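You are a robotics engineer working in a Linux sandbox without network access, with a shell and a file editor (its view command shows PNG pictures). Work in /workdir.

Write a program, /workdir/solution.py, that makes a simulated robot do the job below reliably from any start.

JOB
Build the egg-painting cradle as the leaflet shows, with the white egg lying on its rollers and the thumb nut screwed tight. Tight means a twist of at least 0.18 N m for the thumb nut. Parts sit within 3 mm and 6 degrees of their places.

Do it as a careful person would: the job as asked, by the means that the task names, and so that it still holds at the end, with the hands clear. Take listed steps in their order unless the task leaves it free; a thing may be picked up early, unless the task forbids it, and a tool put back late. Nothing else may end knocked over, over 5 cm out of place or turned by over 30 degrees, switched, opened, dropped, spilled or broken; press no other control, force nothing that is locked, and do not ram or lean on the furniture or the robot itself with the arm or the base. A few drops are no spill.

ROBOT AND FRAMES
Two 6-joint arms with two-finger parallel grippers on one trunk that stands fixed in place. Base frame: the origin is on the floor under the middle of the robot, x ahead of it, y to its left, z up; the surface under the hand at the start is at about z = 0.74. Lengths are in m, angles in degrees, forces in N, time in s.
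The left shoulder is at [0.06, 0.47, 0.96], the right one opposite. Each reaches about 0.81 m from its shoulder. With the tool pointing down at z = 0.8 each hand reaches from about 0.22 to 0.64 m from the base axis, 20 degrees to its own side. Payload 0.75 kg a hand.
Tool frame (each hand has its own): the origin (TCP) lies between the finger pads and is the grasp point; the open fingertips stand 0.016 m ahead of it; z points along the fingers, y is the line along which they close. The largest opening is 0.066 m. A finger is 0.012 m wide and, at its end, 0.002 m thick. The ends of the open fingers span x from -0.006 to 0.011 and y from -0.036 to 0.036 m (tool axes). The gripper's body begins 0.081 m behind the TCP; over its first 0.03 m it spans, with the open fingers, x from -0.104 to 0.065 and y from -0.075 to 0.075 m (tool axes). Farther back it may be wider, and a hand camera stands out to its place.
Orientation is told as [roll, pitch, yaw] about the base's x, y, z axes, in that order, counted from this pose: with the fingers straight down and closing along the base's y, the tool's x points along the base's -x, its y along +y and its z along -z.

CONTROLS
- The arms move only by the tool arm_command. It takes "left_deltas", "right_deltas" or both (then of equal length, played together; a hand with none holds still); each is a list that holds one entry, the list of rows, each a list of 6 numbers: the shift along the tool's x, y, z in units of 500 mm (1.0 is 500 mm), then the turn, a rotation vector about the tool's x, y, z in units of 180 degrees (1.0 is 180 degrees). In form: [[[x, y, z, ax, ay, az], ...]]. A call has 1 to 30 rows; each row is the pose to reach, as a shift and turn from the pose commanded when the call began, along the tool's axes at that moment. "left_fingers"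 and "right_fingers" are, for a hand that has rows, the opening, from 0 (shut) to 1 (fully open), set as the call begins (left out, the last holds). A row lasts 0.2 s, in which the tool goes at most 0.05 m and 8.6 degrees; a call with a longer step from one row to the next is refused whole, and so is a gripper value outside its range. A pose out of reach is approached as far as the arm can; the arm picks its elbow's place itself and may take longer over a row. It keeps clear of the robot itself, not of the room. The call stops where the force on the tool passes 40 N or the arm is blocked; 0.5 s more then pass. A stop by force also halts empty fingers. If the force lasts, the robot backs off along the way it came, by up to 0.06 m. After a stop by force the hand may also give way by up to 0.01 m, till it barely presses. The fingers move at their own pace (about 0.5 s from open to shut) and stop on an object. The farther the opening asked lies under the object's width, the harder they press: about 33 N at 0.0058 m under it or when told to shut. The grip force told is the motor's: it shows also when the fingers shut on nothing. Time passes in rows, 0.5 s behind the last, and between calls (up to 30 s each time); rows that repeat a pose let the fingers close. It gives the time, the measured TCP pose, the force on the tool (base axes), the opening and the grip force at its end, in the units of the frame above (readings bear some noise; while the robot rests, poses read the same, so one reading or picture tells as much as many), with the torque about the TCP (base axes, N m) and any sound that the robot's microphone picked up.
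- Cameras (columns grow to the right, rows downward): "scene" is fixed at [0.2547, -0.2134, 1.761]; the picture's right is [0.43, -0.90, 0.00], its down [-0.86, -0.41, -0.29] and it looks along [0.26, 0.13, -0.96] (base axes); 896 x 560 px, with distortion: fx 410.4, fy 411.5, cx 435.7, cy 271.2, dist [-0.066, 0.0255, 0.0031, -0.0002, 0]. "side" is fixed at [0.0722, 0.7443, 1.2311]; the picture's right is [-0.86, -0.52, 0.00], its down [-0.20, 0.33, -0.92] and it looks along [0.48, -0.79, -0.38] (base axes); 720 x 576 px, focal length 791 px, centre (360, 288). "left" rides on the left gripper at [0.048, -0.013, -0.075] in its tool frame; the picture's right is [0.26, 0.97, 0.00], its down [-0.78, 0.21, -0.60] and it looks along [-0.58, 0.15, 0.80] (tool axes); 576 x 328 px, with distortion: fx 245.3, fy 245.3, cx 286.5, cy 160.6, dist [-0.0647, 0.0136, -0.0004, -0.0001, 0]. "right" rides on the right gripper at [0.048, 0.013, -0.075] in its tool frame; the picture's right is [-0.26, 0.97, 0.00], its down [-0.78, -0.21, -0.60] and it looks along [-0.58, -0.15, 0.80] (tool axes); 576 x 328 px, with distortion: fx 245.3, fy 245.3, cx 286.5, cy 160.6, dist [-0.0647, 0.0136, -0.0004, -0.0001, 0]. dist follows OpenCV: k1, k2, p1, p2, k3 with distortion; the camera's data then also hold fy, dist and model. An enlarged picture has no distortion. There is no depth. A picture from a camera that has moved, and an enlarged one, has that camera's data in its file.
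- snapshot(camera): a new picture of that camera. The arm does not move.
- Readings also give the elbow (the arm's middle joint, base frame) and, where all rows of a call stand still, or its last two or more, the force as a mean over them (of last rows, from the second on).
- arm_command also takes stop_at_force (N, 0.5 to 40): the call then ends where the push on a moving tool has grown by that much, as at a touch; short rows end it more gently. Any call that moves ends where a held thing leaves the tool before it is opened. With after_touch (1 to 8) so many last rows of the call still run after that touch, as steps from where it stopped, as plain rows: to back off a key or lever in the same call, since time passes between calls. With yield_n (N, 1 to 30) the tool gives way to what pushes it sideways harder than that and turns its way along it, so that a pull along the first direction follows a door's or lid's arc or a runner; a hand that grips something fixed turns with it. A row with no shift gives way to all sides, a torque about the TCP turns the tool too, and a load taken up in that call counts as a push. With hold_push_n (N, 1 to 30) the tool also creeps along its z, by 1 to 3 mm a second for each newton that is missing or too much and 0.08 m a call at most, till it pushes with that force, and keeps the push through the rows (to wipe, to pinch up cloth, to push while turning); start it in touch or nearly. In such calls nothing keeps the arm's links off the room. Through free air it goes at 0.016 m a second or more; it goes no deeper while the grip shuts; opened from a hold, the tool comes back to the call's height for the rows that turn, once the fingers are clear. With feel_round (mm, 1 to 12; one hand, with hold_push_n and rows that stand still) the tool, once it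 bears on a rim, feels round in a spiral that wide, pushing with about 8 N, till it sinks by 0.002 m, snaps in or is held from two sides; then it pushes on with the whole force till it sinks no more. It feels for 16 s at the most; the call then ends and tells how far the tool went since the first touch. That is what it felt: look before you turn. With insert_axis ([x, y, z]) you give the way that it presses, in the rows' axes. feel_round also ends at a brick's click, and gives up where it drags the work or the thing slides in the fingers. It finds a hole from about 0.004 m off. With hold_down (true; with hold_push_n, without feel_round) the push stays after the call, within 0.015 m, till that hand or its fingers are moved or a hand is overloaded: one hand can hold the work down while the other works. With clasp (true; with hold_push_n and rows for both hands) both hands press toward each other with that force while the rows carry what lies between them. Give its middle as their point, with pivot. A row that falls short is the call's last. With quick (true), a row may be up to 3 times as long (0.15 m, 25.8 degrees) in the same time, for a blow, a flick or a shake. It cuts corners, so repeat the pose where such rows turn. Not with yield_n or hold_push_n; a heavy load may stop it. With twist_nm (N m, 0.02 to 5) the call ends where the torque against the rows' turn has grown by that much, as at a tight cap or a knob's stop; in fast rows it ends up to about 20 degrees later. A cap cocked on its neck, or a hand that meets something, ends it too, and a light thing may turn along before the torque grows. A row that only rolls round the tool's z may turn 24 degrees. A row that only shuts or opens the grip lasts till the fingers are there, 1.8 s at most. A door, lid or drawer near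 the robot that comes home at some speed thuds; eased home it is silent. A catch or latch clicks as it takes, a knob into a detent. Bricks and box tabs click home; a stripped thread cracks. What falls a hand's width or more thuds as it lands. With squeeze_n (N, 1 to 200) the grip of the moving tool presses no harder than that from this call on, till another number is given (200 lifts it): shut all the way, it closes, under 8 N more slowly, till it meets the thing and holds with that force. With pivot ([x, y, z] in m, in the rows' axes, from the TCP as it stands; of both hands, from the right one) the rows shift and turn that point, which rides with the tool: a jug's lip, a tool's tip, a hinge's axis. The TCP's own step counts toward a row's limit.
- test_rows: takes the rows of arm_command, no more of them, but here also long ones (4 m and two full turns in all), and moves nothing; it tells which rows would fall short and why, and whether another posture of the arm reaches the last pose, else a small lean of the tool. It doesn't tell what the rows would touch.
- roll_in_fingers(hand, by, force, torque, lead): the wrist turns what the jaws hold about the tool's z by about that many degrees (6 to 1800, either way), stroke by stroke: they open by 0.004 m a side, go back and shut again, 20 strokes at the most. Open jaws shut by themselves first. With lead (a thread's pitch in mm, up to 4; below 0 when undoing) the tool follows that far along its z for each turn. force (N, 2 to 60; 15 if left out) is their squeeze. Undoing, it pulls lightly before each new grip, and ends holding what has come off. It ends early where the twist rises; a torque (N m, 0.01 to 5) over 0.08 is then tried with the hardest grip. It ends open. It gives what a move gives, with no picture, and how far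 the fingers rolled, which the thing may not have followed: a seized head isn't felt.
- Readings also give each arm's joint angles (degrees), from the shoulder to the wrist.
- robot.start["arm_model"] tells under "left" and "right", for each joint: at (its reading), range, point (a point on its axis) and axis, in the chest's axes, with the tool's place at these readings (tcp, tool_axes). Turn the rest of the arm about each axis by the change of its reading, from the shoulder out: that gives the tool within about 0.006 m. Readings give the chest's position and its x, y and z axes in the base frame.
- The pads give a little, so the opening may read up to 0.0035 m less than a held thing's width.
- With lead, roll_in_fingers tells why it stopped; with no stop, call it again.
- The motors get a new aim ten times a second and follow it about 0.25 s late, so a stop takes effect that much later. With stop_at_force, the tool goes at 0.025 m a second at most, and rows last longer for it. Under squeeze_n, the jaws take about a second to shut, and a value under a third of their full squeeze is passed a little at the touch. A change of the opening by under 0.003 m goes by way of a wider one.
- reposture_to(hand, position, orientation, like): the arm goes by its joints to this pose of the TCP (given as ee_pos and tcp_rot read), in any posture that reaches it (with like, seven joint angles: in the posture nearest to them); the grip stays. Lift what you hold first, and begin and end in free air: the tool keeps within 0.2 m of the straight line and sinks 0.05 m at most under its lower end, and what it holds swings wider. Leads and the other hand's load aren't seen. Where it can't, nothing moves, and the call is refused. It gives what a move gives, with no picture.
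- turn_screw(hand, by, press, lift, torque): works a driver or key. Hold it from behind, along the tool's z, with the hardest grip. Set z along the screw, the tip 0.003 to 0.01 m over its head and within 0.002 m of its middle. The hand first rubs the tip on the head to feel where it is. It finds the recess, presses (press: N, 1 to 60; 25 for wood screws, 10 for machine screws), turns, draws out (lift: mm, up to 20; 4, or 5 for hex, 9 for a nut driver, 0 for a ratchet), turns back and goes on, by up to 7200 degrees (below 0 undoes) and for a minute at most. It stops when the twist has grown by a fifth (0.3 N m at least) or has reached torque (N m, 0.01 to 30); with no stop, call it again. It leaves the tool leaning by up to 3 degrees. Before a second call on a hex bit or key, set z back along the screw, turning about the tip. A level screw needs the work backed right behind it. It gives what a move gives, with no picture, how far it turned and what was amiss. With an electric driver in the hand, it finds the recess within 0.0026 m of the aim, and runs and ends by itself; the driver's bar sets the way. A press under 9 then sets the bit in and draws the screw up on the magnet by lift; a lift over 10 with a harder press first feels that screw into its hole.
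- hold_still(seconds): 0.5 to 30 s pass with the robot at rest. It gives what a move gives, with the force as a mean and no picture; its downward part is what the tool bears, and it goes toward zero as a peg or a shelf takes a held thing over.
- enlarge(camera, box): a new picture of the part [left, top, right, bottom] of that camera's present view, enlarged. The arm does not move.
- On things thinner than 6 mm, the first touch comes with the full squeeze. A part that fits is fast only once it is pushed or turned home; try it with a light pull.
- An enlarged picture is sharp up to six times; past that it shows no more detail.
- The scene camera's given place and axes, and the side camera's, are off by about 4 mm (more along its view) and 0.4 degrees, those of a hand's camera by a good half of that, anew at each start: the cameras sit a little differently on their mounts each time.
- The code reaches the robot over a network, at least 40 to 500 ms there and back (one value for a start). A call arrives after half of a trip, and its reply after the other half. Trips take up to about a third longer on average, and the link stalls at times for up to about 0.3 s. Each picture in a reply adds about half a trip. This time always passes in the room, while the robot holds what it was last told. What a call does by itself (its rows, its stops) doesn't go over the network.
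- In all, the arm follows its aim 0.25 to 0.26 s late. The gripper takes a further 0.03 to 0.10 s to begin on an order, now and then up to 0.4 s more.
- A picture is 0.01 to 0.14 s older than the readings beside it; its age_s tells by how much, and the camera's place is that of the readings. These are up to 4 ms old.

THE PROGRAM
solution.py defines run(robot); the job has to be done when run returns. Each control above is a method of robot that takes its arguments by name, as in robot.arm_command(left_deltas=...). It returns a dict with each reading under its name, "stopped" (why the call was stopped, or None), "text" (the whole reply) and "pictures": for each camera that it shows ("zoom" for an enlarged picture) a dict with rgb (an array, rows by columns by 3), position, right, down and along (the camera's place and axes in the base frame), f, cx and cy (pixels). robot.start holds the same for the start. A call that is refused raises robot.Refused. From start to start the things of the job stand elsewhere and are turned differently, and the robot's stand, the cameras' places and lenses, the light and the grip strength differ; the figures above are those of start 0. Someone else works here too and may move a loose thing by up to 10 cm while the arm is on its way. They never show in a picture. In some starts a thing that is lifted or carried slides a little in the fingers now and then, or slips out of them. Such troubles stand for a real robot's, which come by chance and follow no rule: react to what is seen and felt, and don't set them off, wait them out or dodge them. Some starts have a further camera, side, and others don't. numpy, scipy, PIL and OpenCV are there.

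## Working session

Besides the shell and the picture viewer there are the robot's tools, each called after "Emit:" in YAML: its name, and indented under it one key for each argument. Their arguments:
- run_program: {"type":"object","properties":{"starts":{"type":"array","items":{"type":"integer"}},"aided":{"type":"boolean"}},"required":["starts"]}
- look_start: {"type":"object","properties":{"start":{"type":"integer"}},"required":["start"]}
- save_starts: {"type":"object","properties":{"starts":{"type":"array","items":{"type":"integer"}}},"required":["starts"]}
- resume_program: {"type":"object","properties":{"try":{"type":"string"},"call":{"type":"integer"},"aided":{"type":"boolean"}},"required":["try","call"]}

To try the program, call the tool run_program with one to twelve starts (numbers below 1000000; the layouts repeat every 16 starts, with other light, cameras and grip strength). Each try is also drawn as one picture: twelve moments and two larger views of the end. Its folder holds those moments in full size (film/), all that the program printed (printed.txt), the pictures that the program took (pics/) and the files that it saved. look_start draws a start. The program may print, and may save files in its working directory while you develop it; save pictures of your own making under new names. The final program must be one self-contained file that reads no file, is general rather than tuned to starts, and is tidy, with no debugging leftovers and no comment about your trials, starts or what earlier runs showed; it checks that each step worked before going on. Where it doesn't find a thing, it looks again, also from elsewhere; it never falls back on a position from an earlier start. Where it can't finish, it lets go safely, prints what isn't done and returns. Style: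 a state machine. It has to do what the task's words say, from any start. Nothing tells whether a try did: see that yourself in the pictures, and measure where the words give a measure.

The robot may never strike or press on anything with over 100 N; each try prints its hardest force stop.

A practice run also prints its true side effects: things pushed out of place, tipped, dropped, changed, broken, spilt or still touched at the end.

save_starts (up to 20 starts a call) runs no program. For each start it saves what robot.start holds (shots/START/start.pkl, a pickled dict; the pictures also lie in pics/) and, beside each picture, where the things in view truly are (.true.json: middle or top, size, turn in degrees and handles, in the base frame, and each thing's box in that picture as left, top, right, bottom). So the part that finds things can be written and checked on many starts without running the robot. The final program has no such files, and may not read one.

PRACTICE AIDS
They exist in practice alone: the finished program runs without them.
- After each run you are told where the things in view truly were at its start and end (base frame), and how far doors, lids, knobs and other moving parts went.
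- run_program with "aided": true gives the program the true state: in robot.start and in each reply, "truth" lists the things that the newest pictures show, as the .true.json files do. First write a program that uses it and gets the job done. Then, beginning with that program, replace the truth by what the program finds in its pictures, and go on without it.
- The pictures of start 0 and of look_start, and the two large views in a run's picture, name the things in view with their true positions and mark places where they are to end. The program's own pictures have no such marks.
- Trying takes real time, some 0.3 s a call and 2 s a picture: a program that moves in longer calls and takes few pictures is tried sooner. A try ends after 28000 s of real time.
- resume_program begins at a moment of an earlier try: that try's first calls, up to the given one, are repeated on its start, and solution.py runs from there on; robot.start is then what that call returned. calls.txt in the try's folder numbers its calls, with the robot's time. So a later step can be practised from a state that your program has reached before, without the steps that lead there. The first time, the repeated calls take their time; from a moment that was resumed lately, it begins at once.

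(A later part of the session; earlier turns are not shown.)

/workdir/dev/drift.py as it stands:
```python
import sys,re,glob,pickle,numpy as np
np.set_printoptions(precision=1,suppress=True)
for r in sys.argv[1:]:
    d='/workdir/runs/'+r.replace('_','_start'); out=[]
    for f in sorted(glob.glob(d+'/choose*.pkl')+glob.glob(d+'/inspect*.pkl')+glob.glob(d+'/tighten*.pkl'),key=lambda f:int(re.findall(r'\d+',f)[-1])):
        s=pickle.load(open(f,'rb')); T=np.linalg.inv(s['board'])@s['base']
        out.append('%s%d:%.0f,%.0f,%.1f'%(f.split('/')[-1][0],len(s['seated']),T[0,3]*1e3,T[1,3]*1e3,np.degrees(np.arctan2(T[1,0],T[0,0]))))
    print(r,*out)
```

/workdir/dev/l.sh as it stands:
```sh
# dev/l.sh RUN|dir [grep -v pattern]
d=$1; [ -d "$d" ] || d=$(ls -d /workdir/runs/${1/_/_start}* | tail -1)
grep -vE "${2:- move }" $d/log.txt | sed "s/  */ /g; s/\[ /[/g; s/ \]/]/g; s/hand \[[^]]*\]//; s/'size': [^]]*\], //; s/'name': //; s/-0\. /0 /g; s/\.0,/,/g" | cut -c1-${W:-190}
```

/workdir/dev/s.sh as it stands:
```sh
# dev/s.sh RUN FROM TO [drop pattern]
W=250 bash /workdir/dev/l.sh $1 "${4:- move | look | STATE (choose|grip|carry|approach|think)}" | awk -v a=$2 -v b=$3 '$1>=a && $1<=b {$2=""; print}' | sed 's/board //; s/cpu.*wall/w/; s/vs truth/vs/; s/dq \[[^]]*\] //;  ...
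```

```bash
cd /workdir && W=170 bash dev/s.sh 029_112 385 432 " xxxx " ; echo; W=170 bash dev/s.sh 029_112 1120 1200 " xxxx "; grep -n "def fence_shape" -A12 src/20_shapes.py; OPENBLAS_NUM_THREADS=1 python3 dev/drift.py 029_start112 029_start114 029_start120 029_start123 029_start124 2>&1 | tail -30
```

```text
389 refit pen guide 0.61/0/755.8 0.59/180/749.1
389 look right 0.9 base 0.6 [-0.1 0.0 0.] pen guide 0.6 [0.2 0.0 -1.1 -7.4 4.4 179.7]
389 off [-77.1 -160.0 -115.2] 179.8 w 66.0
389 refit pen guide 0.67/0/755.7 0.60/180/755.8
389 STATE think pen guide w 569
389 plan 3.2 right [23. 44. 93. 68. 45. -21.] w 10 [0. 1. -0.] [-222. -31. 12.]
389 STATE approach pen guide w 575
390 move right err [0.6 0.8 4.2] F [-1.1, 0.3, -0.9] w 23.8
394 look right 0.9 base 0.6 [0.0 0.0 -0.0] pen guide 0.5 [0. 0.1 5.7 -0.8 -0.1 0.]
394 off [-77.4 -159.9 -109.5] 45.4 w 23.8
394 STATE grip pen guide w 582
395 move right err [-1.6 -0.2 -0.8] F [-3.3, -1, 0.6] w 23.8
396 move right err [0.6 -1.7 -0.4] F [4.1, 1, -1.3] w 23.8
397 move right err [0.4 -0.8 -0.3] F [2.5, 0.4, -0.7] w 23.8
398 shut 0.0 25.6 err [0.4 -0.8 -0.3]
398 TROUBLE the fingers missed it
398 STATE recover pen guide w 585
399 move right err [-0.2 -0.0 0.] F [2.9, 2.3, -0.9] w 0.0
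401 move right err [-1.4 -0.3 -1.0] F [0.8, -0.6, -2.0] w 10.0
401 STATE survey pen guide w 587
402 move right err [0.6 -0.0 -1.8] F [-0.3, -0.7, -0.6] w 10.0
405 found [542.2 32. 740.] ('thumb nut', [362, -218, 747.0]) ('pen guide', [487, -128, 757.0])
405 STATE choose pen guide w 595
405 STATE locate pen guide w 595
406 move right err [-1.2 -0.0 0.8] F [-4.1, -0.2, -0.9] w 10.0
414 look right 0.9 base 0.6 [0.0 -0.4 0.] pen guide 0.7 [-0.3 -0.2 -5.6 -40.8 4.7 -1.8]
414 off [-77.6 -160.1 -119.6] 0.8 w 66.0
414 refit pen guide 0.76/0/751.4 0.59/180/751.4
414 STATE think pen guide w 610
414 plan 3.9 right [55. 44. 105. -97. 42. 148.] w 24 [0.8 0. -0.5] [22. 0. 131.]
414 STATE approach pen guide w 610
415 move right err [0.6 -0.7 1.9] F [-0.5, -1.4, -0.4] w 37.9
419 look right 0.9 base 0.7 [0.0 -0.0 0.] pen guide 0.6 [0. -0.0 0.1 0.0 -0.0 -0.]
419 off [-77.6 -160.1 -119.5] 0.9 w 37.9
419 STATE grip pen guide w 619
420 move right err [0.3 0.1 2.1] F [-0.2, 0.1, -0.2] w 37.9
421 move right err [0.0 1.0 1.7] F [-0.2, -1.3, 0.5] w 37.9
422 move right err [0.8 0.4 1.4] F [-0.9, -1.7, -0.7] w 37.9
423 move right err [0.7 1.7 2.0] F [2.6, 2.6, -0.7] w 37.9
424 shut 22.9 32.9 err [0.7 1.7 2.0]
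425 move right err [-0.5 -0.1 -3.1] F [0.9, 1.7, -1.8] w 22.9
425 STATE carry pen guide w 624
428 look right 0.9 base 0.8 [0.0 -0.0 0.0] pen guide 0.8 [0.0 1.2 0.4 -0.0 0.1 -0.8]
428 off [-78.3 -158.9 -92.2] 1.1 w 22.9
429 STOPPED stopped in row 19 (right hand): the held thing left the tool; the commanded pose is now the measured one
429 TROUBLE the right arm stopped: stopped in row 19 (right hand): the held thing left the tool; the commanded pose is now the measured one
429 STATE recover pen guide w 645
430 move right err [-0.1 -0.4 -0.4] F [2.1, 3.3, 1.0] w 0.0
432 move right err [0.6 -2.2 -5.9] F [0.3, 0.5, -0.5] w 10.0
432 STATE survey pen guide w 647

1120 move left err [-0.2 0.7 0.4] F [0.9, -2, 0.3] w 42.3
1120 stroke 2416.6 [0.0 -0.0 0.0 0 0.4] drift [0.9 -3.7 0.] 5.2
1120 STATE inspect thumb nut w 2105
1121 move left err [0.4 -0.1 2.8] F [-3.5, 3.3, -1.7] w 42.3
1122 move right err [1.1 0.6 -1.0] F [5.5, 5.7, 0.1] w 4.3
1123 move left err [-1.3 1.0 -0.0] F [0.1, -1.1, -0.4] w 42.3
1125 move right err [1.1 -0.8 1.3] F [0.3, -0.9, -0.4] w 4.3
1129 move left err [-0.1 1.3 -1.] F [-3.4, -0.6, -2.2] w 42.3
1131 move right err [-0.9 1.8 1.5] F [2.8, 2.5, 2.2] w 4.3
1138 look left 0.8 base 0.9 [-0.1 -0.3 -0.0] thumb nut 0.7 [-0.3 0.3 0.1 -0.5 -0.0 -0.]
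1138 off [-0.1 0.8 -5.8] 0.6 w 66.0
1138 final [0.1 -0.1 3.2] 0.7 [0.2 -0.0 0.8] 0.8 [0.3 0.2 0.8] 0.1 [-0.2 0.6 1.5] 0.2 [0.1 -0.3 1.0] 2.4 [-0.0 1.0 0.1] 0.4 [-0.1 0.8 -5.8] 0.6
1138 STATE leave thumb nut w 2138
1139 move left err [0.4 0.0 -1.0] F [0.3, 0.1, 0.1] w 66.0
1140 move right err [-0.9 -0.3 -1.7] F [-0.6, -0.4, -2.3] w 66.0
82:def fence_shape():
83-    """The room on either side of the deck, which the cameras hardly see and where there may be walls."""
84-    return [Solid(box((-200, 1200), (600 * s, 900 * s), (700, 1700)), "unsure") for s in (-1, 1)]
85-
86-
87-def finger_shape():
88-    """In the tool's axes, with y counted outward from the pad."""
89-    sections = (((-3, 8), 3, FINGERTIP), ((-8, 12), 7, 0), ((-22, 23), 24, -38), ((-27, 29), 27, -50), ((-22, 22), 27, -80))
90-    return [Solid(np.vstack([box(x, (0, y), (z,)) for x, y, z in sections]), "unsure")]
91-
92-
93-def palm_shape(camera):
94-    boxes = (((-33, 30), (-76, 76), (-103, -78)), ((-113, -65), (-22, 22), (-138, -96)),
029_start112
029_start114
029_start120
029_start123
029_start124
```

```bash
cd /workdir && grep -n "TROUBLE" runs/029_start114/log.txt runs/029_start120/log.txt runs/029_start124/log.txt | cut -c1-120; cat src/20_shapes.py
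```

```text
runs/029_start114/log.txt:332:424 705 TROUBLE it doesn't go in
runs/029_start114/log.txt:386:495 819 TROUBLE it doesn't go in
runs/029_start120/log.txt:358:464 868 TROUBLE it isn't where it was
# ---------------------------------------------------------------- the kit's shapes (mm)
# Board and base: origin on the table, x from the slots toward the post, z up.
# Loose parts: origin in their middle, x along their length.

BOARD_TOP, BASE_TOP, POST_TOP, STUD_TOP = 6, 26, 126, 144
SLOT_X, SLOT_Y, POST_X, NOTCH_X = -15, 50, 32, 17
PLATE_SHOULDER, PLATE_TOP, NOTCH_FLOOR = -17, 29, 17
GUIDE_HOLE_X, FINGERTIP = 10, 17
NUT_HOME, THREAD, PITCH = POST_TOP + 17, 5.9, 1.0


def rod(radius, start, end, material):
    return Solid(prism(circle(radius), start, end, axis=0), material)


def board_shape():
    rails = [Solid(box((15, 103), (y - 4, y + 4), (BOARD_TOP, 28)), "wood",
                   [Solid(prism([(x - 3, 20), (x + 3, 20), (x + 6, 28), (x - 6, 28)], y - 4, y + 4, axis=1), "wood")
                    for x in (33, 85)]) for y in (-140, -240)]
    return [Solid(box((-120, 120), (-280, 280), (0, BOARD_TOP - 0.005)), "wood"),
            Solid(box((-120, 120), (-280, 280), (BOARD_TOP - 0.005, BOARD_TOP)), "teal"),
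            Solid(box((22, 78), (141, 229), (BOARD_TOP, 19.5)), "wood"),
            Solid(box((-82, -38), (157, 213), (BOARD_TOP, 15.5)), "wood",
                  [Solid(box((-74, -46), (165, 205), (7, 15.5)), "wood")])] + rails


def leaflet_shape():
    """Its origin is the middle of its foot."""
    return [Solid(prism([(0, 0), (135, 265), (137, 264), (2, 0)], -210, 210, axis=1), "paper")]


def base_shape():
    slots = [Solid(box((SLOT_X - 20.35, SLOT_X + 20.35), (y - 4.33, y + 4.33), (12, BASE_TOP)), "slot")
             for y in (-SLOT_Y, SLOT_Y)]
    tenon = np.vstack([box((-6, 6), (-6, 6), (POST_TOP, 134.5)), box((-5, 5), (-5, 5), (135.5,))]) + POST_X * X
    stud = np.vstack([prism(circle(3, sides=16), 135.5, 143), prism(circle(2, sides=16), 143, STUD_TOP)]) + POST_X * X
    return [Solid(box((-70, 55), (-90, 90), (BOARD_TOP, BASE_TOP)), "wood", slots),
            Solid(box((POST_X - 15, POST_X + 15), (-11, 11), (BASE_TOP, POST_TOP)), "wood"),
            Solid(tenon, "wood"), Solid(stud, "steel")]


def plate_shape():
    outlines = [[(-32, PLATE_SHOULDER), (32, PLATE_SHOULDER), (32, NOTCH_FLOOR), (-32, NOTCH_FLOOR)],
                [(s * x, z) for s in (-1, 1) for x, z in ((13.7, NOTCH_FLOOR), (13.7, 26.6), (11.3, PLATE_TOP))]]
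    outlines += [[(s * x, z) for x, z in ((20.3, NOTCH_FLOOR), (32, NOTCH_FLOOR), (32, PLATE_TOP),
                                          (22.7, PLATE_TOP), (20.3, 26.6))] for s in (-1, 1)]
    return ([Solid(prism(outline, -4, 4, axis=1), "blue") for outline in outlines]
            + [Solid(box((-20, 20), (-4, 4), (-29, PLATE_SHOULDER)), "wood")])


def roller_shape(knob):
    solids = [rod(3, -57, 57, "steel")]
    for s in (-1, 1):
        solids += [rod(11, 11 * s, 17 * s, "black"), rod(6, 57 * s, 61 * s, "steel")]
    if knob:
        solids.append(Solid(np.vstack([prism(circle(11), 63, 74, axis=0), prism(circle(9), 61, 76, axis=0)]), "red"))
    return solids


def egg_shape():
    angles = np.linspace(0.08, np.pi - 0.08, 18)
    return [Solid(np.vstack([np.insert(circle(np.sin(a) * (22 - 1.7 * np.cos(a))), 0, 29 * np.cos(a), axis=1)
                             for a in angles]), "white")]


def guide_shape():
    outline = np.vstack([circle(r, x, s * (12 - r)) for r, x in ((11, -39), (5, 45)) for s in (-1, 1)])
    square = box((-6.3, 6.3), (-6.3, 6.3), (-5, 5)) + GUIDE_HOLE_X * X
    return [Solid(prism(outline, -5, 5), "orange", [Solid(square, "slot"), Solid(prism(circle(5, -37), -5, 5), "slot")])]


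def nut_shape():
    return [Solid(prism(circle(radius), *ends), "brass", [Solid(prism(circle(3.3, sides=16), *ends), "bore")])
            for radius, ends in ((14, (-3, 7)), (8, (-7, -3)))]


def deck_shape():
    """The plate on which the arms stand, in the robot's axes."""
    return [Solid(box((-200, 195), (-600, 600), (700, 830)), "unsure")]


def fence_shape():
    """The room on either side of the deck, which the cameras hardly see and where there may be walls."""
    return [Solid(box((-200, 1200), (600 * s, 900 * s), (700, 1700)), "unsure") for s in (-1, 1)]


def finger_shape():
    """In the tool's axes, with y counted outward from the pad."""
    sections = (((-3, 8), 3, FINGERTIP), ((-8, 12), 7, 0), ((-22, 23), 24, -38), ((-27, 29), 27, -50), ((-22, 22), 27, -80))
    return [Solid(np.vstack([box(x, (0, y), (z,)) for x, y, z in sections]), "unsure")]


def palm_shape(camera):
    boxes = (((-33, 30), (-76, 76), (-103, -78)), ((-113, -65), (-22, 22), (-138, -96)),
             ((-70, 0), (-22, 22), (-140, -108)), ((-26, 26), (-30, 30), (-225, -103)))
    lens = apply(camera, box((-10, 10), (-10, 10), (-19, -1)) * MM) / MM
    return [Solid(box(*b), "unsure") for b in boxes] + [Solid(lens, "unsure")]
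```

```bash
cd /workdir && cat src/30_vision.py; cat dev/replay.py dev/drift.py
```

```text
# ---------------------------------------------------------------- fitting shapes to pictures

def tone(rgb):
    """Two hue figures and a brightness, in units of their usual scatter. Light cancels in differences."""
    mix = np.array([[7, 0, -7], [-5, 10, -5], [0.9, 0.9, 0.9]], np.float32)
    return np.log(np.asarray(rgb, np.float32) + 12) @ mix.T


TONES = tone(list(COLOURS.values()))


def sample(image, uv):
    """Bilinear values at an (a, b, 2) array of pixel places."""
    return cv2.remap(image, np.ascontiguousarray(uv, np.float32), None, cv2.INTER_LINEAR,
                     borderMode=cv2.BORDER_REPLICATE)


def camera_pose(picture):
    axes = np.array([picture["right"], picture["down"], picture["along"]]).T
    return pose(picture["position"], Rotation.from_matrix(axes).as_matrix())


class View:
    """An enlarged picture (these have no distortion) and where its camera is believed to be."""

    def __init__(self, picture, T):
        self.T, self.f = T, picture["f"]
        self.centre = np.array([picture["cx"], picture["cy"]]) - 0.5
        self.rgb = cv2.GaussianBlur(picture["rgb"].astype(np.float32), (0, 0), 0.7)
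        self.tones = tone(self.rgb)
        self.size = np.array(self.rgb.shape[1::-1])

    @property
    def eye(self):
        return self.T[:3, 3]

    def project(self, points):
        p = (points - self.eye) @ self.T[:3, :3]
        return self.f * p[..., :2] / np.maximum(p[..., 2:], 1e-4) + self.centre

    def shows(self, uv, margin=4):
        return ((uv > margin) & (uv < self.size - 1 - margin)).all(-1)

    def rays(self, uv):
        return unit(np.c_[(uv - self.centre) / self.f, np.ones(len(uv))]) @ self.T[:3, :3].T


class Edges:
    """The edge points of some bodies that a view should show, with the colour step expected at each."""

    def __init__(self, view, bodies, others, spacing=4.0):
        self.view, self.bodies = view, bodies
        points, tangents, owner = [], [], []
        for k, body in enumerate(bodies):
            for solid in body.solids:
                p, t = solid.edges(apply(inverse(body.T), view.eye))
                points.append(apply(body.T, p))
                tangents.append(t @ body.T[:3, :3].T)
                owner.append(np.full(len(p), k))
        points, tangents, owner = map(np.concatenate, (points, tangents, owner))
        uv = view.project(points)
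        along = view.project(points + tangents) - uv
        run = np.cumsum(np.minimum(np.linalg.norm(along, axis=1), spacing) * view.shows(uv)) // spacing
        i = np.flatnonzero(np.diff(run, prepend=0) > 0)
        scene = list(bodies) + list(others)
        across = unit(along[:, ::-1] * [1, -1])
        offsets = np.array([-0.1, 0.1, -2.0, 2.0])[:, None, None]
        hits = cast(scene, view.eye, view.rays((uv[i] + offsets * across[i]).reshape(-1, 2)))
        near, material, patch = (h.reshape(4, -1) for h in hits[:3])
        normal = hits[3].reshape(4, -1, 3)
        beyond = near[:2] - np.linalg.norm(points[i] - view.eye, axis=1)
        visible = (beyond.max(0) > -0.5 * MM) & (beyond.min(0) < 0.5 * MM) & (beyond.min(0) > -6 * MM)
        alone = (patch[:2] == patch[2:]).all(0)
        differs = (material[0] != material[1]) | ((normal[0] * normal[1]).sum(1) < Solid.CREASE)
        keep = visible & alone & differs & (material != MATERIALS.index("unsure")).all(0)
        i = i[keep]
        self.points, self.uv, self.across, self.owner = points[i], uv[i], across[i], owner[i]
        self.step = TONES[material[1, keep]] - TONES[material[0, keep]]
        self.contrast = np.linalg.norm(self.step, axis=1)

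    def likeness(self, step, i=slice(None)):
        """From 0 to 1: how well colour steps of shape (points, n, 3) agree with the expected ones."""
        contrast = self.contrast[i, None]
        along = np.einsum("pnc,pc->pn", step, unit(self.step[i]))
        size = np.sqrt(np.einsum("pnc,pnc->pn", step, step)) + 1e-6
        border = np.clip(along / (0.6 * contrast + 1e-6), 0, 1) * np.clip(2.5 * along / size - 1.2, 0, 1)
        fold = 0.4 * np.clip(np.abs(step[..., 2]) / 0.6, 0, 1) * np.clip(2 * np.abs(step[..., 2]) / size - 0.5, 0, 1)
        return np.where(contrast > 0.5, border, fold)

    def match(self, reach):
        """For each point, how far across the picture's edge lies (pixels), and how well it matches."""
        s = np.arange(-reach - 2, reach + 2.01, 0.5)
        line = self.uv[:, None] + s[:, None] * self.across[:, None]
        aside = self.across[:, None, ::-1] * [1, -1]
        rgb = sum(sample(self.view.rgb, line + k * aside) for k in (-1.2, 0, 1.2)) / 3
        tones = tone(rgb)
        like = self.likeness(tones[:, 8:] - tones[:, :-8])
        slope = np.linalg.norm(rgb[:, 5:-1] - rgb[:, 1:-5], axis=2)
        before, here, after = slope[:, :-2], slope[:, 1:-1], slope[:, 2:]
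        like *= (here >= before) & (here > after) & (here > 5)
        best = np.arange(len(like)), (like * np.sqrt(here) * np.exp(-(s[4:-4] / reach) ** 2)).argmax(1)
        fine = 0.25 * (after - before)[best] / np.maximum((2 * here - before - after)[best], 1e-3)
        return s[4:-4][best[1]] + np.clip(fine, -0.25, 0.25), like[best]

    def flow(self, unknowns):
        """How the points move in the picture with the unknowns' scaled steps: (points, 2, 6 n)."""
        R = self.view.T[:3, :3]
        p = (self.points - self.view.eye) @ R
        by_point = (R.T[:2] - p[:, :2, None] / p[:, 2:, None] * R[:, 2]) * self.view.f / p[:, 2:, None]
        columns = []
        for u in unknowns:
            sign = np.array([b in u.riders for b in self.bodies], float)[self.owner] - (self.view in u.riders)
            arm = (self.points - u.T[:3, 3])[:, None]
            columns.append(sign[:, None, None] * np.concatenate([by_point, np.cross(arm, by_point)], 2) @ u.spread)
        return np.concatenate(columns, 2)


class Unknown:
    """A pose to be fitted, how far it may be off, and the bodies and views that move with it."""

    def __init__(self, T, spread_, riders):
        self.T, self.start, self.spread, self.riders = T, T, spread_, riders
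        self.x = np.zeros(6)

    def set(self, scaled_step):
        self.x = scaled_step
        self.put(nudged(self.start, self.spread @ scaled_step))

    def put(self, T):
        change = T @ inverse(self.T)
        for rider in self.riders:
            rider.T = change @ rider.T
        self.T = T


class Fit:
    """Moves the unknowns till the bodies' edges lie on those in the views."""

    PIXEL_NOISE = 0.8

    def __init__(self, views, unknowns, bodies, others=(), search=True):
        self.views, self.unknowns, self.bodies, self.others = views, unknowns, bodies, others
        self.x = np.concatenate([unknown.x for unknown in unknowns])
        self.covariance = np.eye(len(self.x))
        self.found = dict.fromkeys(bodies, 0)
        self.expected = dict.fromkeys(bodies, 0)
        if search:
            self.search()
        for reach in (5, 3, 2):
            self.refine(reach)

    def edges(self):
        every = [Edges(view, self.bodies, self.others) for view in self.views]
        return [e for e in every if len(e.uv)]

    def move(self, step):
        self.x = self.x + step
        for unknown, x in zip(self.unknowns, self.x.reshape(-1, 6)):
            unknown.set(x)

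    def search(self, tries=700):
        """Random search from coarse to fine, for a start from which refining can't go astray."""
        random = np.random.default_rng(0)
        sets = []
        for e in self.edges():
            flow = e.flow(self.unknowns).astype(np.float32)
            i = random.permutation(np.flatnonzero((e.contrast > 0.5) & flow.any((1, 2))))[:260]
            if len(i):
                sets.append((e, i, flow[i]))
        if not sets:
            return
        x = random.normal(size=(2 * tries, len(self.x)))
        x[0], scatter = 0, 0.45
        for _ in range(5):
            score = -0.5 * ((x + self.x) ** 2).sum(1)
            for e, i, flow in sets:
                width = np.clip(0.6 * scatter * np.linalg.norm(np.einsum("pc,pcx->px", e.across[i], flow), axis=1), 1.5, 9)
                uv = (flow @ x.T.astype(np.float32)).transpose(0, 2, 1) + e.uv[i, None].astype(np.float32)
                half = (e.across[i] * width[:, None])[:, None].astype(np.float32)
                score += 0.5 * e.likeness(sample(e.view.tones, uv + half) - sample(e.view.tones, uv - half), i).sum(0)
            best = x[np.argsort(-score)[:14]]
            x = np.vstack([best, best[random.integers(14, size=tries)] + 0.7 * scatter * random.normal(size=(tries, len(self.x)))])
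            scatter *= 0.5
        self.move(best[0])

    def refine(self, reach):
        sets = self.edges()
        if not sets:
            return
        J = np.vstack([np.einsum("pc,pcx->px", e.across, e.flow(self.unknowns)) for e in sets])
        offset, like = np.hstack([e.match(reach) for e in sets])
        step = np.zeros(len(self.x))
        for scale in np.geomspace(reach, 0.5, 6):
            weight = like / (1 + ((offset - J @ step) / scale) ** 2) ** 2 / self.PIXEL_NOISE ** 2
            self.covariance = np.linalg.inv(J.T * weight @ J + np.eye(len(step)))
            step = self.covariance @ (J.T @ (weight * offset) - self.x)
        self.move(step)
        owner, clear = np.concatenate([e.owner for e in sets]), np.concatenate([e.contrast for e in sets]) > 0.5
        hit = clear & (like > 0.3) & (np.abs(offset - J @ step) < 1.0)
        for k, body in enumerate(self.bodies):
            self.found[body], self.expected[body] = int(hit[owner == k].sum()), int(clear[owner == k].sum())

    def share(self, *bodies):
        """The part of these bodies' expected edge points that was found; few points count for less."""
        bodies = bodies or self.bodies
        return sum(self.found[b] for b in bodies) / (sum(self.expected[b] for b in bodies) + 5)

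    def uncertainty(self, unknown):
        k = 6 * self.unknowns.index(unknown)
        return unknown.spread @ self.covariance[k:k + 6, k:k + 6] @ unknown.spread.T
"""python3 dev/replay.py 019_33 STATE CALL LAST [stmt]: runs the program from a saved state on the recorded replies"""
exec(open('/workdir/dev/fake.py').read())
import os
RUN=sys.argv[1].replace('_','_start',1); d='/workdir/runs/'+RUN; os.makedirs('/tmp/rp',exist_ok=True); os.chdir('/tmp/rp')
log=pickle.load(open(d+'/log.pkl','rb'))[0]
PIC=dict(zip([l[0] for l in log if l[1]=='enlarge'][::-1],sorted(glob.glob(d+'/pics/*zoom.png'),key=lambda f:int(f.split('/')[-1].split('_')[0]))[::-1]))
exec(open('/workdir/dev/hooks.py').read())
class End(BaseException): pass
class Replay:
    class Refused(Exception): pass
    def __init__(s): s.start=pickle.load(open(d+'/start.pkl','rb')); s.n=int(sys.argv[3]); s.start={**s.start,**([l[3] for l in log[:s.n] if l[1]=='arm_command'] or [{}])[-1]}
    def next(s,ok):
        while s.n<int(sys.argv[4]):
            s.n+=1
            if ok(log[s.n-1]): REC.n=s.n-1; return dict(log[s.n-1][3])
        raise End
    def arm_command(s,**kw):
        key='left_deltas' if 'left_deltas' in kw else 'right_deltas'
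        if s.n<len(log) and key not in log[s.n][2] and s.n<int(sys.argv[4]): REC.n-=1; return dict([l[3] for l in log[:s.n] if l[1]=='arm_command'][-1])
        r=s.next(lambda l:key in l[2])
        while len(kw[key][0])<30 and len(log[s.n-1][2][key][0])==30 and key in log[s.n][2]: r=s.next(lambda l:True)
        return r
    def hold_still(s,seconds):
        if any(l[1]=='hold_still' for l in log): return s.next(lambda l:l[1]=='hold_still')
        REC.n-=1; return dict([l[3] for l in log[:s.n] if l[1]=='arm_command'][-1])
    def enlarge(s,camera,box):
        r=s.next(lambda l:l[2].get('camera')==camera); r['pictures']={'zoom':loadpic(PIC[s.n])}; return r
_order=Arm.order
def order(a,p):
    try: _order(a,p)
    except Trouble: pass
Arm.order=order
_lk=Bench.look; IMS=[]
def lk(*a,**k):
    fit=_lk(*a,**k); IMS[:]=[draw(v,fit.bodies,fit.others,400/v.size[1])[:400,:700] for v in fit.views]; return fit
Bench.look=lk
RESUME=(RUN,sys.argv[2],int(sys.argv[3]))
if len(sys.argv)>5: exec(sys.argv[5])
try: run(Replay())
except End: pass
os.system('bash /workdir/dev/l.sh /tmp/rp | head -40')
IMS=[np.pad(i,((0,400-i.shape[0]),(0,700-i.shape[1]),(0,0))) for i in IMS]; IMS+=[0*IMS[0]]*(len(IMS)%2)
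cv2.imwrite('/tmp/m.png',np.vstack([np.hstack(IMS[i:i+2]) for i in range(0,len(IMS),2)]))
import sys,re,glob,pickle,numpy as np
np.set_printoptions(precision=1,suppress=True)
for r in sys.argv[1:]:
    d='/workdir/runs/'+r.replace('_','_start'); out=[]
    for f in sorted(glob.glob(d+'/choose*.pkl')+glob.glob(d+'/inspect*.pkl')+glob.glob(d+'/tighten*.pkl'),key=lambda f:int(re.findall(r'\d+',f)[-1])):
        s=pickle.load(open(f,'rb')); T=np.linalg.inv(s['board'])@s['base']
        out.append('%s%d:%.0f,%.0f,%.1f'%(f.split('/')[-1][0],len(s['seated']),T[0,3]*1e3,T[1,3]*1e3,np.degrees(np.arctan2(T[1,0],T[0,0]))))
    print(r,*out)
```

```bash
cd /workdir && W=170 bash dev/s.sh 029_114 335 560 " STATE (choose|approach|think)" | grep -v "move left" | awk '!/move/ || ($1>=362 && $1<=385)'
```

```text
338 look left 0.9 base 0.8 [-0.2 0.2 -0.2] egg 0.8 [-0.2 0.6 -1.2 -3.2 -0.0 -1.2]
338 off [0.1 -0.4 0.7] 3.7 w 52.3
338 STATE locate pen guide w 473
347 refit pen guide 0.73/0/751.2 0.59/180/751.2
347 look right 0.9 base 0.5 [-0.2 -0.0 0.0] pen guide 0.8 [-0.2 0.4 0.3 1.2 -1.1 0.6]
347 off [-76.3 -160.2 -119.7] 0.4 w 65.8
347 refit pen guide 0.79/0/751.2 0.57/180/751.2
347 plan 2.4 right [59. 43. 107. -99. 44. 146.] w 24 [0.8 0. -0.5] [22. 0. 131.]
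352 look right 0.8 base 0.7 [0.5 0.0 0.0] pen guide 0.8 [0.4 0.4 1.0 -0.3 0.2 -0.1]
352 off [-76.3 -159.9 -118.7] 0.3 w 37.9
352 STATE grip pen guide w 494
357 shut 23.3 26.6 err [-1. 1.3 1.8]
358 STATE carry pen guide w 499
361 look right 0.8 base 0.7 [0.1 -0.0 -0.0] pen guide 0.7 [0.5 1.3 0.4 0.2 -0.6 0.1]
361 off [-77.2 -158.2 -89.0] 0.5 w 23.3
363 move right err [-0.1 1.8 -11.2] F [5.3, 9.2, -1.5] w 23.3
370 look right 0.9 base 0.7 [-0.3 -0.1 -0.0] pen guide 0.8 [0.6 1.5 1.5 -0.1 -0.5 0.1]
370 off [0.7 3.3 21.9] 0.9 w 23.3
371 move right err [0.2 -0.2 3.0] F [1.4, 3.3, -1.1] w 23.3
371 STATE enter pen guide w 534
372 move right err [1.1 0.7 8.0] F [-3.4, -6.5, -0.5] w 23.3
377 look right 0.9 base 0.7 [0.0 0.0 -0.0] pen guide 0.8 [-0.1 0.2 0.2 -0.0 0.0 0.0]
377 off [1.1 1.1 22.7] 0.6 w 23.3
378 move right err [1.4 1.5 -0.8] F [-4.2, -6.2, -1.6] w 23.3
379 move right err [0.6 1.0 0.4] F [-1, -2.8, -2.0] w 23.3
380 move right err [-0.0 -0.4 2.1] F [0.1, 1.4, -1.4] w 23.3
381 move right err [-0.1 -0.6 -0.9] F [3.7, 7.1, -1.5] w 23.3
382 move right err [1.3 1. 5.4] F [-1.4, -3.7, -1.5] w 23.3
383 move right err [0.5 -0.8 -0.7] F [4.7, 10.2, -0.6] w 23.3
388 look right 0.9 base 0.7 [0.0 0.0 0.0] pen guide 0.7 [0.0 -0.1 -0.2 0.0 -0.0 0.1]
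388 off [0.5 -1.0 13.4] 0.1 w 23.3
400 look right 0.9 base 0.7 [0.0 -0.0 -0.0] pen guide 0.8 [-0.1 0.5 -0.4 0.3 -0.0 0.2]
400 off [-0.8 -1.1 18.1] 0.8 w 23.3
410 look right 0.9 base 0.7 [0.2 -0.0 0.1] pen guide 0.7 [-0.2 0.3 0.3 0.1 0.0 -0.0]
410 off [-0.1 0.6 13.5] 0.4 w 23.3
418 look right 0.9 base 0.7 [0.0 -0.0 0.0] pen guide 0.7 [0.0 0.2 0.5 0.2 -0.0 -0.0]
418 off [0.4 0.0 14.8] 0.3 w 23.3
424 TROUBLE it doesn't go in
424 STATE recover pen guide w 612
425 STATE carry pen guide w 613
430 refit pen guide 0.80/0/914.8 0.79/0/914.8 0.79/0/914.8 0.07/74/926.9 0.13/27/899.6 0.11/34/927.6 0.08/63/920.0
430 look right 0.9 base 0.8 [0.5 0 0.3] pen guide 0.8 [0.4 0.0 0.0 0.3 0.0 -0.0]
430 off [1.1 3.4 43.9] 0.8 w 23.3
438 look right 0.8 base 0.7 [0.0 0.0 -0.0] pen guide 0.8 [0 -0.2 0.1 0.0 -0.0 0.1]
438 off [0.7 -0.7 29.0] 0.4 w 23.3
439 STATE enter pen guide w 646
445 look right 0.9 base 0.7 [-0.0 -0.0 -0.0] pen guide 0.7 [-0.1 -0.3 -1.5 -0.4 0.0 0.2]
445 off [0.9 -1.2 9.3] 1.0 w 23.3
456 look right 0.9 base 0.7 [0.0 -0.0 0.0] pen guide 0.7 [-0.0 -0.0 -0.5 -0.4 -0.1 0.2]
456 off [-0.0 -0.4 12.8] 0.4 w 23.3
467 look right 0.9 base 0.7 [0.0 0.0 0.0] pen guide 0.8 [-0.2 0.3 0.0 -0.0 0.0 -0.1]
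467 off [-0.6 -1.1 19.6] 0.7 w 23.3
478 look right 0.8 base 0.7 [-0.0 -0.0 -0.0] pen guide 0.7 [0.5 -0.2 0.4 -0.2 0 0.0]
478 off [0.1 -0.4 10.1] 0.5 w 23.3
490 look right 0.9 base 0.7 [0.6 -1.0 -0.0] pen guide 0.8 [-0.0 0.4 0.4 -0.3 -0.0 0.0]
490 off [-0.8 2.0 12.1] 0.4 w 23.3
495 TROUBLE it doesn't go in
495 STATE recover pen guide w 727
496 STATE carry pen guide w 728
501 refit pen guide 0.84/0/914.2 0.84/0/914.2 0.83/0/914.2 0.07/76/926.2 0.07/62/915.2 0.12/30/902.6 0.06/49/925.9
501 look right 0.9 base 0.8 [0.2 -0.5 -0.0] pen guide 0.8 [-0.0 -0.1 0.1 -0.0 0. -0.1]
501 off [3.3 2.8 43.2] 1.1 w 23.3
510 look right 0.8 base 0.7 [-0.2 0.1 0.0] pen guide 0.8 [0.1 0.0 -0.0 -0.0 0.0 -0.1]
510 off [-78.2 -158.6 -96.] 0.8 w 23.3
511 STATE enter pen guide w 766
517 look right 0.8 base 0.7 [-0.1 0.0 0.] pen guide 0.8 [-0.1 0.2 0.2 -0.7 -0.1 -0.1]
517 off [-77.2 -158.5 -113.2] 0.5 w 23.3
520 STATE lower pen guide w 776
527 look right 0.8 base 0.7 [0.0 -0.0 -0.0] pen guide 0.8 [0.1 -0.1 -0.1 -0.6 0 -0.0]
527 off [-77.3 -158.1 -119.2] 0.2 w 23.3
527 STATE release pen guide w 783
535 look right 0.8 base 0.8 [-0.0 0.0 0.0] pen guide 0.7 [-0.1 -0.0 -0.3 -0.6 -0.1 0.1]
535 off [-77.5 -158.3 -119.4] 0.7 w 32.2
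535 STATE locate pen guide w 792
546 refit pen guide 0.82/0/751.4 0.82/0/751.4 0.82/0/751.4 0.82/0/751.4 0.82/0/751.4 0.82/0/751.4 0.69/43/755.2
546 look right 0.9 base 0.6 [0.0 -0.0 -0.1] pen guide 0.8 [-0.0 0.0 -0.0 1.2 0.1 -0.1]
546 off [-77.6 -158.3 -119.5] 0.6 w 66.0
546 refit pen guide 0.82/0/751.4 0.60/180/751.4
546 plan 2.3 right [59. 43. 107. -100. 44. 146.] w 24 [0.8 0. -0.5] [22. 0. 131.]
551 look right 0.8 base 0.8 [0.1 0. 0.0] pen guide 0.8 [-0.1 0.2 0.5 -0.3 -0.2 0.1]
551 off [-77.8 -158.1 -118.9] 0.2 w 37.9
551 STATE grip pen guide w 816
555 shut 23.3 26.0 err [-0.6 -0.2 1.0]
556 STATE carry pen guide w 820
559 look right 0.8 base 0.7 [0.0 -0.0 0.0] pen guide 0.7 [0.1 -0.0 0.5 0.1 -0.1 -0.0]
559 off [-77.5 -157.3 -90.6] 0.2 w 23.3
```

```bash
cd /workdir && grep " move right" runs/029_start114/log.txt | awk '$1>=361 && $1<=495 || $1>=560 && $1<=600' | sed 's/  */ /g; s/move right//; s/w 23.3//; s/\[ /[/g' | cut -d' ' -f1,3- | cut -c1-130; sed -n 1,200p dev/hooks.py | grep -n "def follow" -A8
```

```text
363  dq [0.05 1.5 -1.06 0.36 0.07 -0.66] err [-0.18 1.86 -11.22] F [5.3, 9.2, -1.5] 
371  dq [-0.05 -0.54 0.55 -0.16 -0.36 0.41] err [0.22 -0.26 3.09] F [1.4, 3.3, -1.1] 
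372  dq [-0.07 -0.55 -0.27 0.06 -0.04 -0.4 ] err [1.18 0.76 8.07] F [-3.4, -6.5, -0.5] 
378  dq [-0.03 0.73 -1.2 0.12 0.23 -0.39] err [1.48 1.54 -0.83] F [-4.2, -6.2, -1.6] 
379  dq [-0.03 0.15 -0.3 -0.04 -0.17 -0.05] err [0.69 1.03 0.4 ] F [-1.0, -2.8, -2.0] 
380  dq [0.01 -0.09 -0.28 0.24 0.41 -0.11] err [-0.06 -0.47 2.16] F [0.1, 1.4, -1.4] 
381  dq [0.01 -0.08 0.41 -0.33 -0.09 0.44] err [-0.15 -0.68 -0.92] F [3.7, 7.1, -1.5] 
382  dq [-0.11 -0.35 -0.27 0.2 -0.22 -0.33] err [1.31 1. 5.43] F [-1.4, -3.7, -1.5] 
383  dq [-0.1 -0.02 0.12 0.11 -0.06 -0.17] err [0.57 -0.84 -0.78] F [4.7, 10.2, -0.6] 
389  dq [-0.07 -0.31 -0.55 0.19 0.39 -0.42] err [1.21 -0.09 6.68] F [-5.5, -9.2, -0.9] 
390  dq [0. 0.29 -0.05 -0.16 -0.04 0.44] err [0.16 -0.01 -2.62] F [2.4, 3.1, -0.5] 
391  dq [0.04 -0.11 0.45 -0.28 -0.14 0.54] err [-0.51 -0.39 -1.01] F [-2.5, -7.3, -1.5] 
392  dq [0.05 0.06 -0.38 0.08 0.24 -0.14] err [-0.1 0.59 1.56] F [-0.4, -2.1, -1.5] 
394  dq [-0.01 -0.41 -0.05 -0.15 -0.02 0.06] err [0.6 0.51 5.43] F [2.9, 5.7, -0.2] 
395  dq [0.03 -0.92 1.17 -0.47 -0.12 1.08] err [-0.77 -1.83 4.06] F [4.4, 7.5, 0.4] 
401  dq [0.01 -0.42 1.39 -0.59 -0.48 0.75] err [-0.9 -1.82 -2.71] F [5.6, 12.3, 1.1] 
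402  dq [-0.04 -0.46 0.73 0.1 -0.5 -0.04] err [-0.61 -0.06 0.45] F [0.2, 1.4, -0.5] 
404  dq [-0. 0.34 -1.39 0.08 0.18 -0.59] err [1.76 2.75 4.96] F [-2.6, -5.3, -0.2] 
405  dq [-0. 0.39 -0.55 0.14 0.23 -0.13] err [0.38 0.33 -1.3 ] F [3.9, 6.9, -1.1] 
411  dq [-0.05 -0.05 0.08 0.11 -0.21 0.04] err [0.2 0.19 -0.11] F [0.5, -1.3, -1.7] 
412  dq [-0.02 -0.2 -0.53 0.28 0.29 -0.55] err [0.61 0.53 4.98] F [-4.6, -9.1, 0.4] 
413  dq [0.02 0.3 -0.53 0.02 0.43 -0.12] err [0.38 -0.2 -0.13] F [-0.8, -2.8, -1.1] 
419  dq [0.07 -0.04 0.4 -0.06 -0.15 0.36] err [-1.06 -0.02 -1.95] F [-2.1, -2.3, -1.4] 
420  dq [0.07 0.16 -0.48 0.05 0.26 -0.04] err [-0.13 0.82 1.15] F [1.1, 2.9, -1.2] 
421  dq [0.04 -0.08 0.37 -0.1 -0.23 0.15] err [-0.68 0.15 -1.18] F [0.0, 0.6, -2.7] 
422  dq [0.01 0.08 -0.45 -0. 0.38 -0.14] err [0.47 -0.07 1.91] F [4.5, 8.4, -1.2] 
424  dq [-0. -0.04 -0.6 0.21 0.38 -0.47] err [0.59 0.36 3.78] F [-3.5, -8.2, -1.3] 
425  dq [0.05 0.11 -1.19 0.34 0.15 -0.64] err [0.44 2.8 5.75] F [-5.5, -9.6, -0.7] 
432  dq [-0.14 0.25 -0.16 0.31 -0.08 -0.3 ] err [0.9 -0.45 -2.54] F [5.4, 9.9, -1.2] 
439  dq [-0.14 0.3 0.06 0.03 -0.26 -0.21] err [1.04 -0.61 -3.86] F [5.8, 11.6, -1.7] 
440  dq [-0.14 0.35 -0.08 0.06 -0.09 -0.21] err [1.11 -0.87 -3.59] F [5.0, 10.4, -0.2] 
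446  dq [-0.14 -0.09 0.69 -0.19 -0.46 0.24] err [0.55 -1.32 -2.96] F [0.8, 1.9, -0.2] 
447  dq [0.07 -0.08 0.62 -0.12 -0.1 0.12] err [-1.3 -0.79 -2.83] F [-1.6, -4.1, -1.3] 
448  dq [0.06 -0.12 0.11 0.12 0.22 0.06] err [-0.87 -0.46 0.25] F [-3.6, -5.7, -1.4] 
449  dq [0.07 -0.07 0.34 -0.26 -0.14 0.27] err [-0.66 0.1 -0.74] F [4.1, 9.4, -1.4] 
450  dq [0.06 -0.36 0.37 -0.71 -0.03 0.51] err [0.26 -0.26 3.42] F [5.2, 7.9, -0.1] 
451  dq [-0.02 -0.02 0.24 -0.07 -0.14 -0.05] err [-0.02 -0.32 -1.17] F [5.4, 10.3, -1.4] 
457  dq [-0.05 -0.39 0.24 0.07 0.01 0.04] err [0.12 -0.66 2.72] F [-1.9, -4.3, -0.8] 
458  dq [-0.03 -0.31 -0.16 -0.12 0.04 -0.05] err [0.87 0.27 4.9 ] F [-0.4, -1.5, -0.4] 
459  dq [0.01 -0.04 -0.36 0.18 0.31 -0.17] err [0.2 0.01 2.29] F [0.5, 1.2, -1.1] 
460  dq [0.02 -0.01 0.34 -0.14 -0.16 0.04] err [-0.41 -0.25 -1.7 ] F [-3.0, -7.3, -1.4] 
461  dq [0.05 -0.54 0.31 -0.14 -0.18 0.19] err [-0.4 0.67 4.58] F [-0.9, -3.6, 0.3] 
462  dq [0.01 -0.81 0.71 -0.2 0.07 0.35] err [-0.45 -1.45 5.09] F [1.5, 2.2, -0.1] 
468  dq [0.06 0.14 -0.54 0.26 0.2 -0.29] err [-0.26 1.21 1.24] F [4.3, 8.1, -0.8] 
469  dq [0.06 -0.2 0.49 -0.12 -0.19 0.12] err [-0.95 -0.08 -0.63] F [-1.0, 0.3, -0.6] 
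470  dq [0.02 0.09 -0.63 0.36 0.46 -0.56] err [0.09 0.25 2.07] F [-3.9, -6.3, -0.8] 
471  dq [-0.01 0.13 0.05 -0.16 -0.59 0.05] err [0.22 1.69 -1.29] F [-3.3, -7.1, -1.3] 
472  dq [0.04 -0.07 -0.69 0.03 0.05 -0.19] err [0.67 2.11 5.25] F [2.2, 4.4, -0.7] 
473  dq [0.04 0.51 -0.18 -0.01 0.16 0.24] err [-0.3 -0.23 -4.73] F [-0.5, -0.3, -0.6] 
479  dq [0. 0.34 -0.59 0.03 0.22 0.13] err [0.63 0.56 -0.17] F [-1.9, -4.0, -1.9] 
480  dq [0.03 0.31 -0.17 0.01 -0.01 0.15] err [-0.19 0.43 -2.5 ] F [-2.0, -7.3, -1.5] 
481  dq [0.01 0.11 0.15 -0.24 0.02 0.25] err [0.02 -0.56 -1.72] F [2.7, 7.2, -0.9] 
482  dq [0.01 -0.36 0.13 -0.15 -0.53 0.15] err [0.15 1.86 3.91] F [3.6, 6.9, -0.2] 
484  dq [-0.05 0.1 -0.63 0.04 0.27 -0.1 ] err [1.27 0.32 2.87] F [1.2, 0.1, -0.6] 
485  dq [0.05 0.67 -0.9 0.35 0.48 -0.64] err [-0.01 0.63 -2.74] F [-2.6, -6.1, -2.1] 
491  dq [0.15 0.19 -0.46 0.16 0.28 -0.38] err [-0.98 1.28 0.35] F [-1.6, -3.7, -1.0] 
492  dq [-0.05 -0.59 0.95 -0.16 -0.29 0.31] err [-0.47 -1.45 0.95] F [-3.0, -5.6, -0.5] 
493  dq [0.05 -0.29 0.14 0.07 0.1 0.02] err [-0.67 -0.05 2.25] F [-2.2, -5.6, -1.6] 
494  dq [0.05 -0.06 0.26 -0.08 0.02 0.29] err [-0.69 -0.37 -0.84] F [5.0, 9.1, -0.8] 
495  dq [-0.14 -0.31 -0.42 0.17 -0.19 -0.52] err [1.8 1.06 6.02] F [-5.4, -8.7, -0.4] 
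560  dq [0.13 0.82 -1.88 0.6 0.69 -0.8 ] err [0.05 2.94 1.21] F [-2.4, -4.5, -0.6] 
567  dq [-0.07 0.22 0. -0.03 0.01 -0.07] err [0.6 -0.79 -2.45] F [-2.5, -5.5, -1.3] 
568  dq [-0.03 -0.25 1.5 -0.76 -0.71 0.91] err [-0.59 -1.82 -4.99] F [-0.3, -2.0, -1.8] 
574  dq [-0.05 -0.34 0.94 -0.06 -0.51 0.65] err [-0.72 -0.88 -1.97] F [4.5, 8.8, 0.1] 
575  dq [-0.02 -0.34 -0.45 0.16 0.04 -0.41] err [0.76 1.24 6.54] F [-5.1, -9.1, -0.8] 
576  dq [-0.02 0.25 0.16 -0.14 -0.27 0.09] err [0.07 0.07 -3.56] F [-2.3, -4.6, -1.5] 
577  dq [-0.04 -0.11 -0.14 0.07 -0.11 -0.23] err [0.51 0.55 2.06] F [0.2, 0.5, -1.2] 
579  dq [-0.03 -0.24 -0.1 0.03 0.1 0.16] err [0.53 -0.09 3.36] F [1.5, 3.4, -0.9] 
580  dq [-0.03 0.28 -0.47 0.01 0.15 0.18] err [0.85 0.23 -0.17] F [3.9, 8.4, -0.2] 
586  dq [-0.04 -0.02 -0.3 0.03 0.31 -0.17] err [0.71 -0.52 2. ] F [-3.9, -9.1, -0.6] 
587  dq [0.04 0. -0.27 0.25 0.12 -0.37] err [-0.38 0.71 1.11] F [-3.3, -5.3, -1.9] 
588  dq [-0.09 -0.01 0.29 -0.17 -0.21 0.24] err [0.66 -0.84 -1.39] F [0.6, 0.4, -0.6] 
589  dq [0.03 -0.02 -0.01 -0.2 0.09 0.03] err [0.09 -0.1 0.72] F [-0.4, -1.4, -1.1] 
591  dq [-0.12 -0.19 0.35 -0.11 -0.27 0.19] err [0.8 -0.81 0.16] F [1.6, 0.0, -1.5] 
592  dq [-0.05 0.25 -0.4 0.14 0.14 -0.36] err [0.69 0.03 -0.66] F [0.6, -1.2, -2.0] 
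593  dq [-0.06 -0.07 0.1 -0.06 0.04 0.16] err [0.54 -0.86 0.29] F [0.4, -1.9, -2.9] 
594  dq [-0.14 -0.15 -0.14 0.14 0. -0.28] err [1.36 -0.56 2.26] F [-3.4, -6.9, -1.5] 
600  dq [-0.02 -0.02 -0.16 0.23 0.1 -0.39] err [0.09 -0.03 0.7 ] F [-3.9, -7.3, -0.4] 
44:def follow(self, path, *a, **kw):
45-    q0 = self.q
46-    _follow(self, path, *a, **kw)
47-    MOVES.append((REC.n, self.side, q0, np.array(path), self.q, self.ordered, self.reply.get(self.side + '_ft_force'), self.reply.get(self.side + '_torque')))
48-    LOG('move', self.side, 'dq', self.q - path[-1], 'err', dd(forward(self.q), forward(path[-1]))[:3], 'F', self.reply[self.side + '_ft_force'], 'w %.1f' % (self.width * 1e3))
49-Arm.follow = follow
50-def dump():
51-    pickle.dump((REC.log, LOOKS, MOVES), open('log.pkl', 'wb'))
52-def truth_of(name, near):
```

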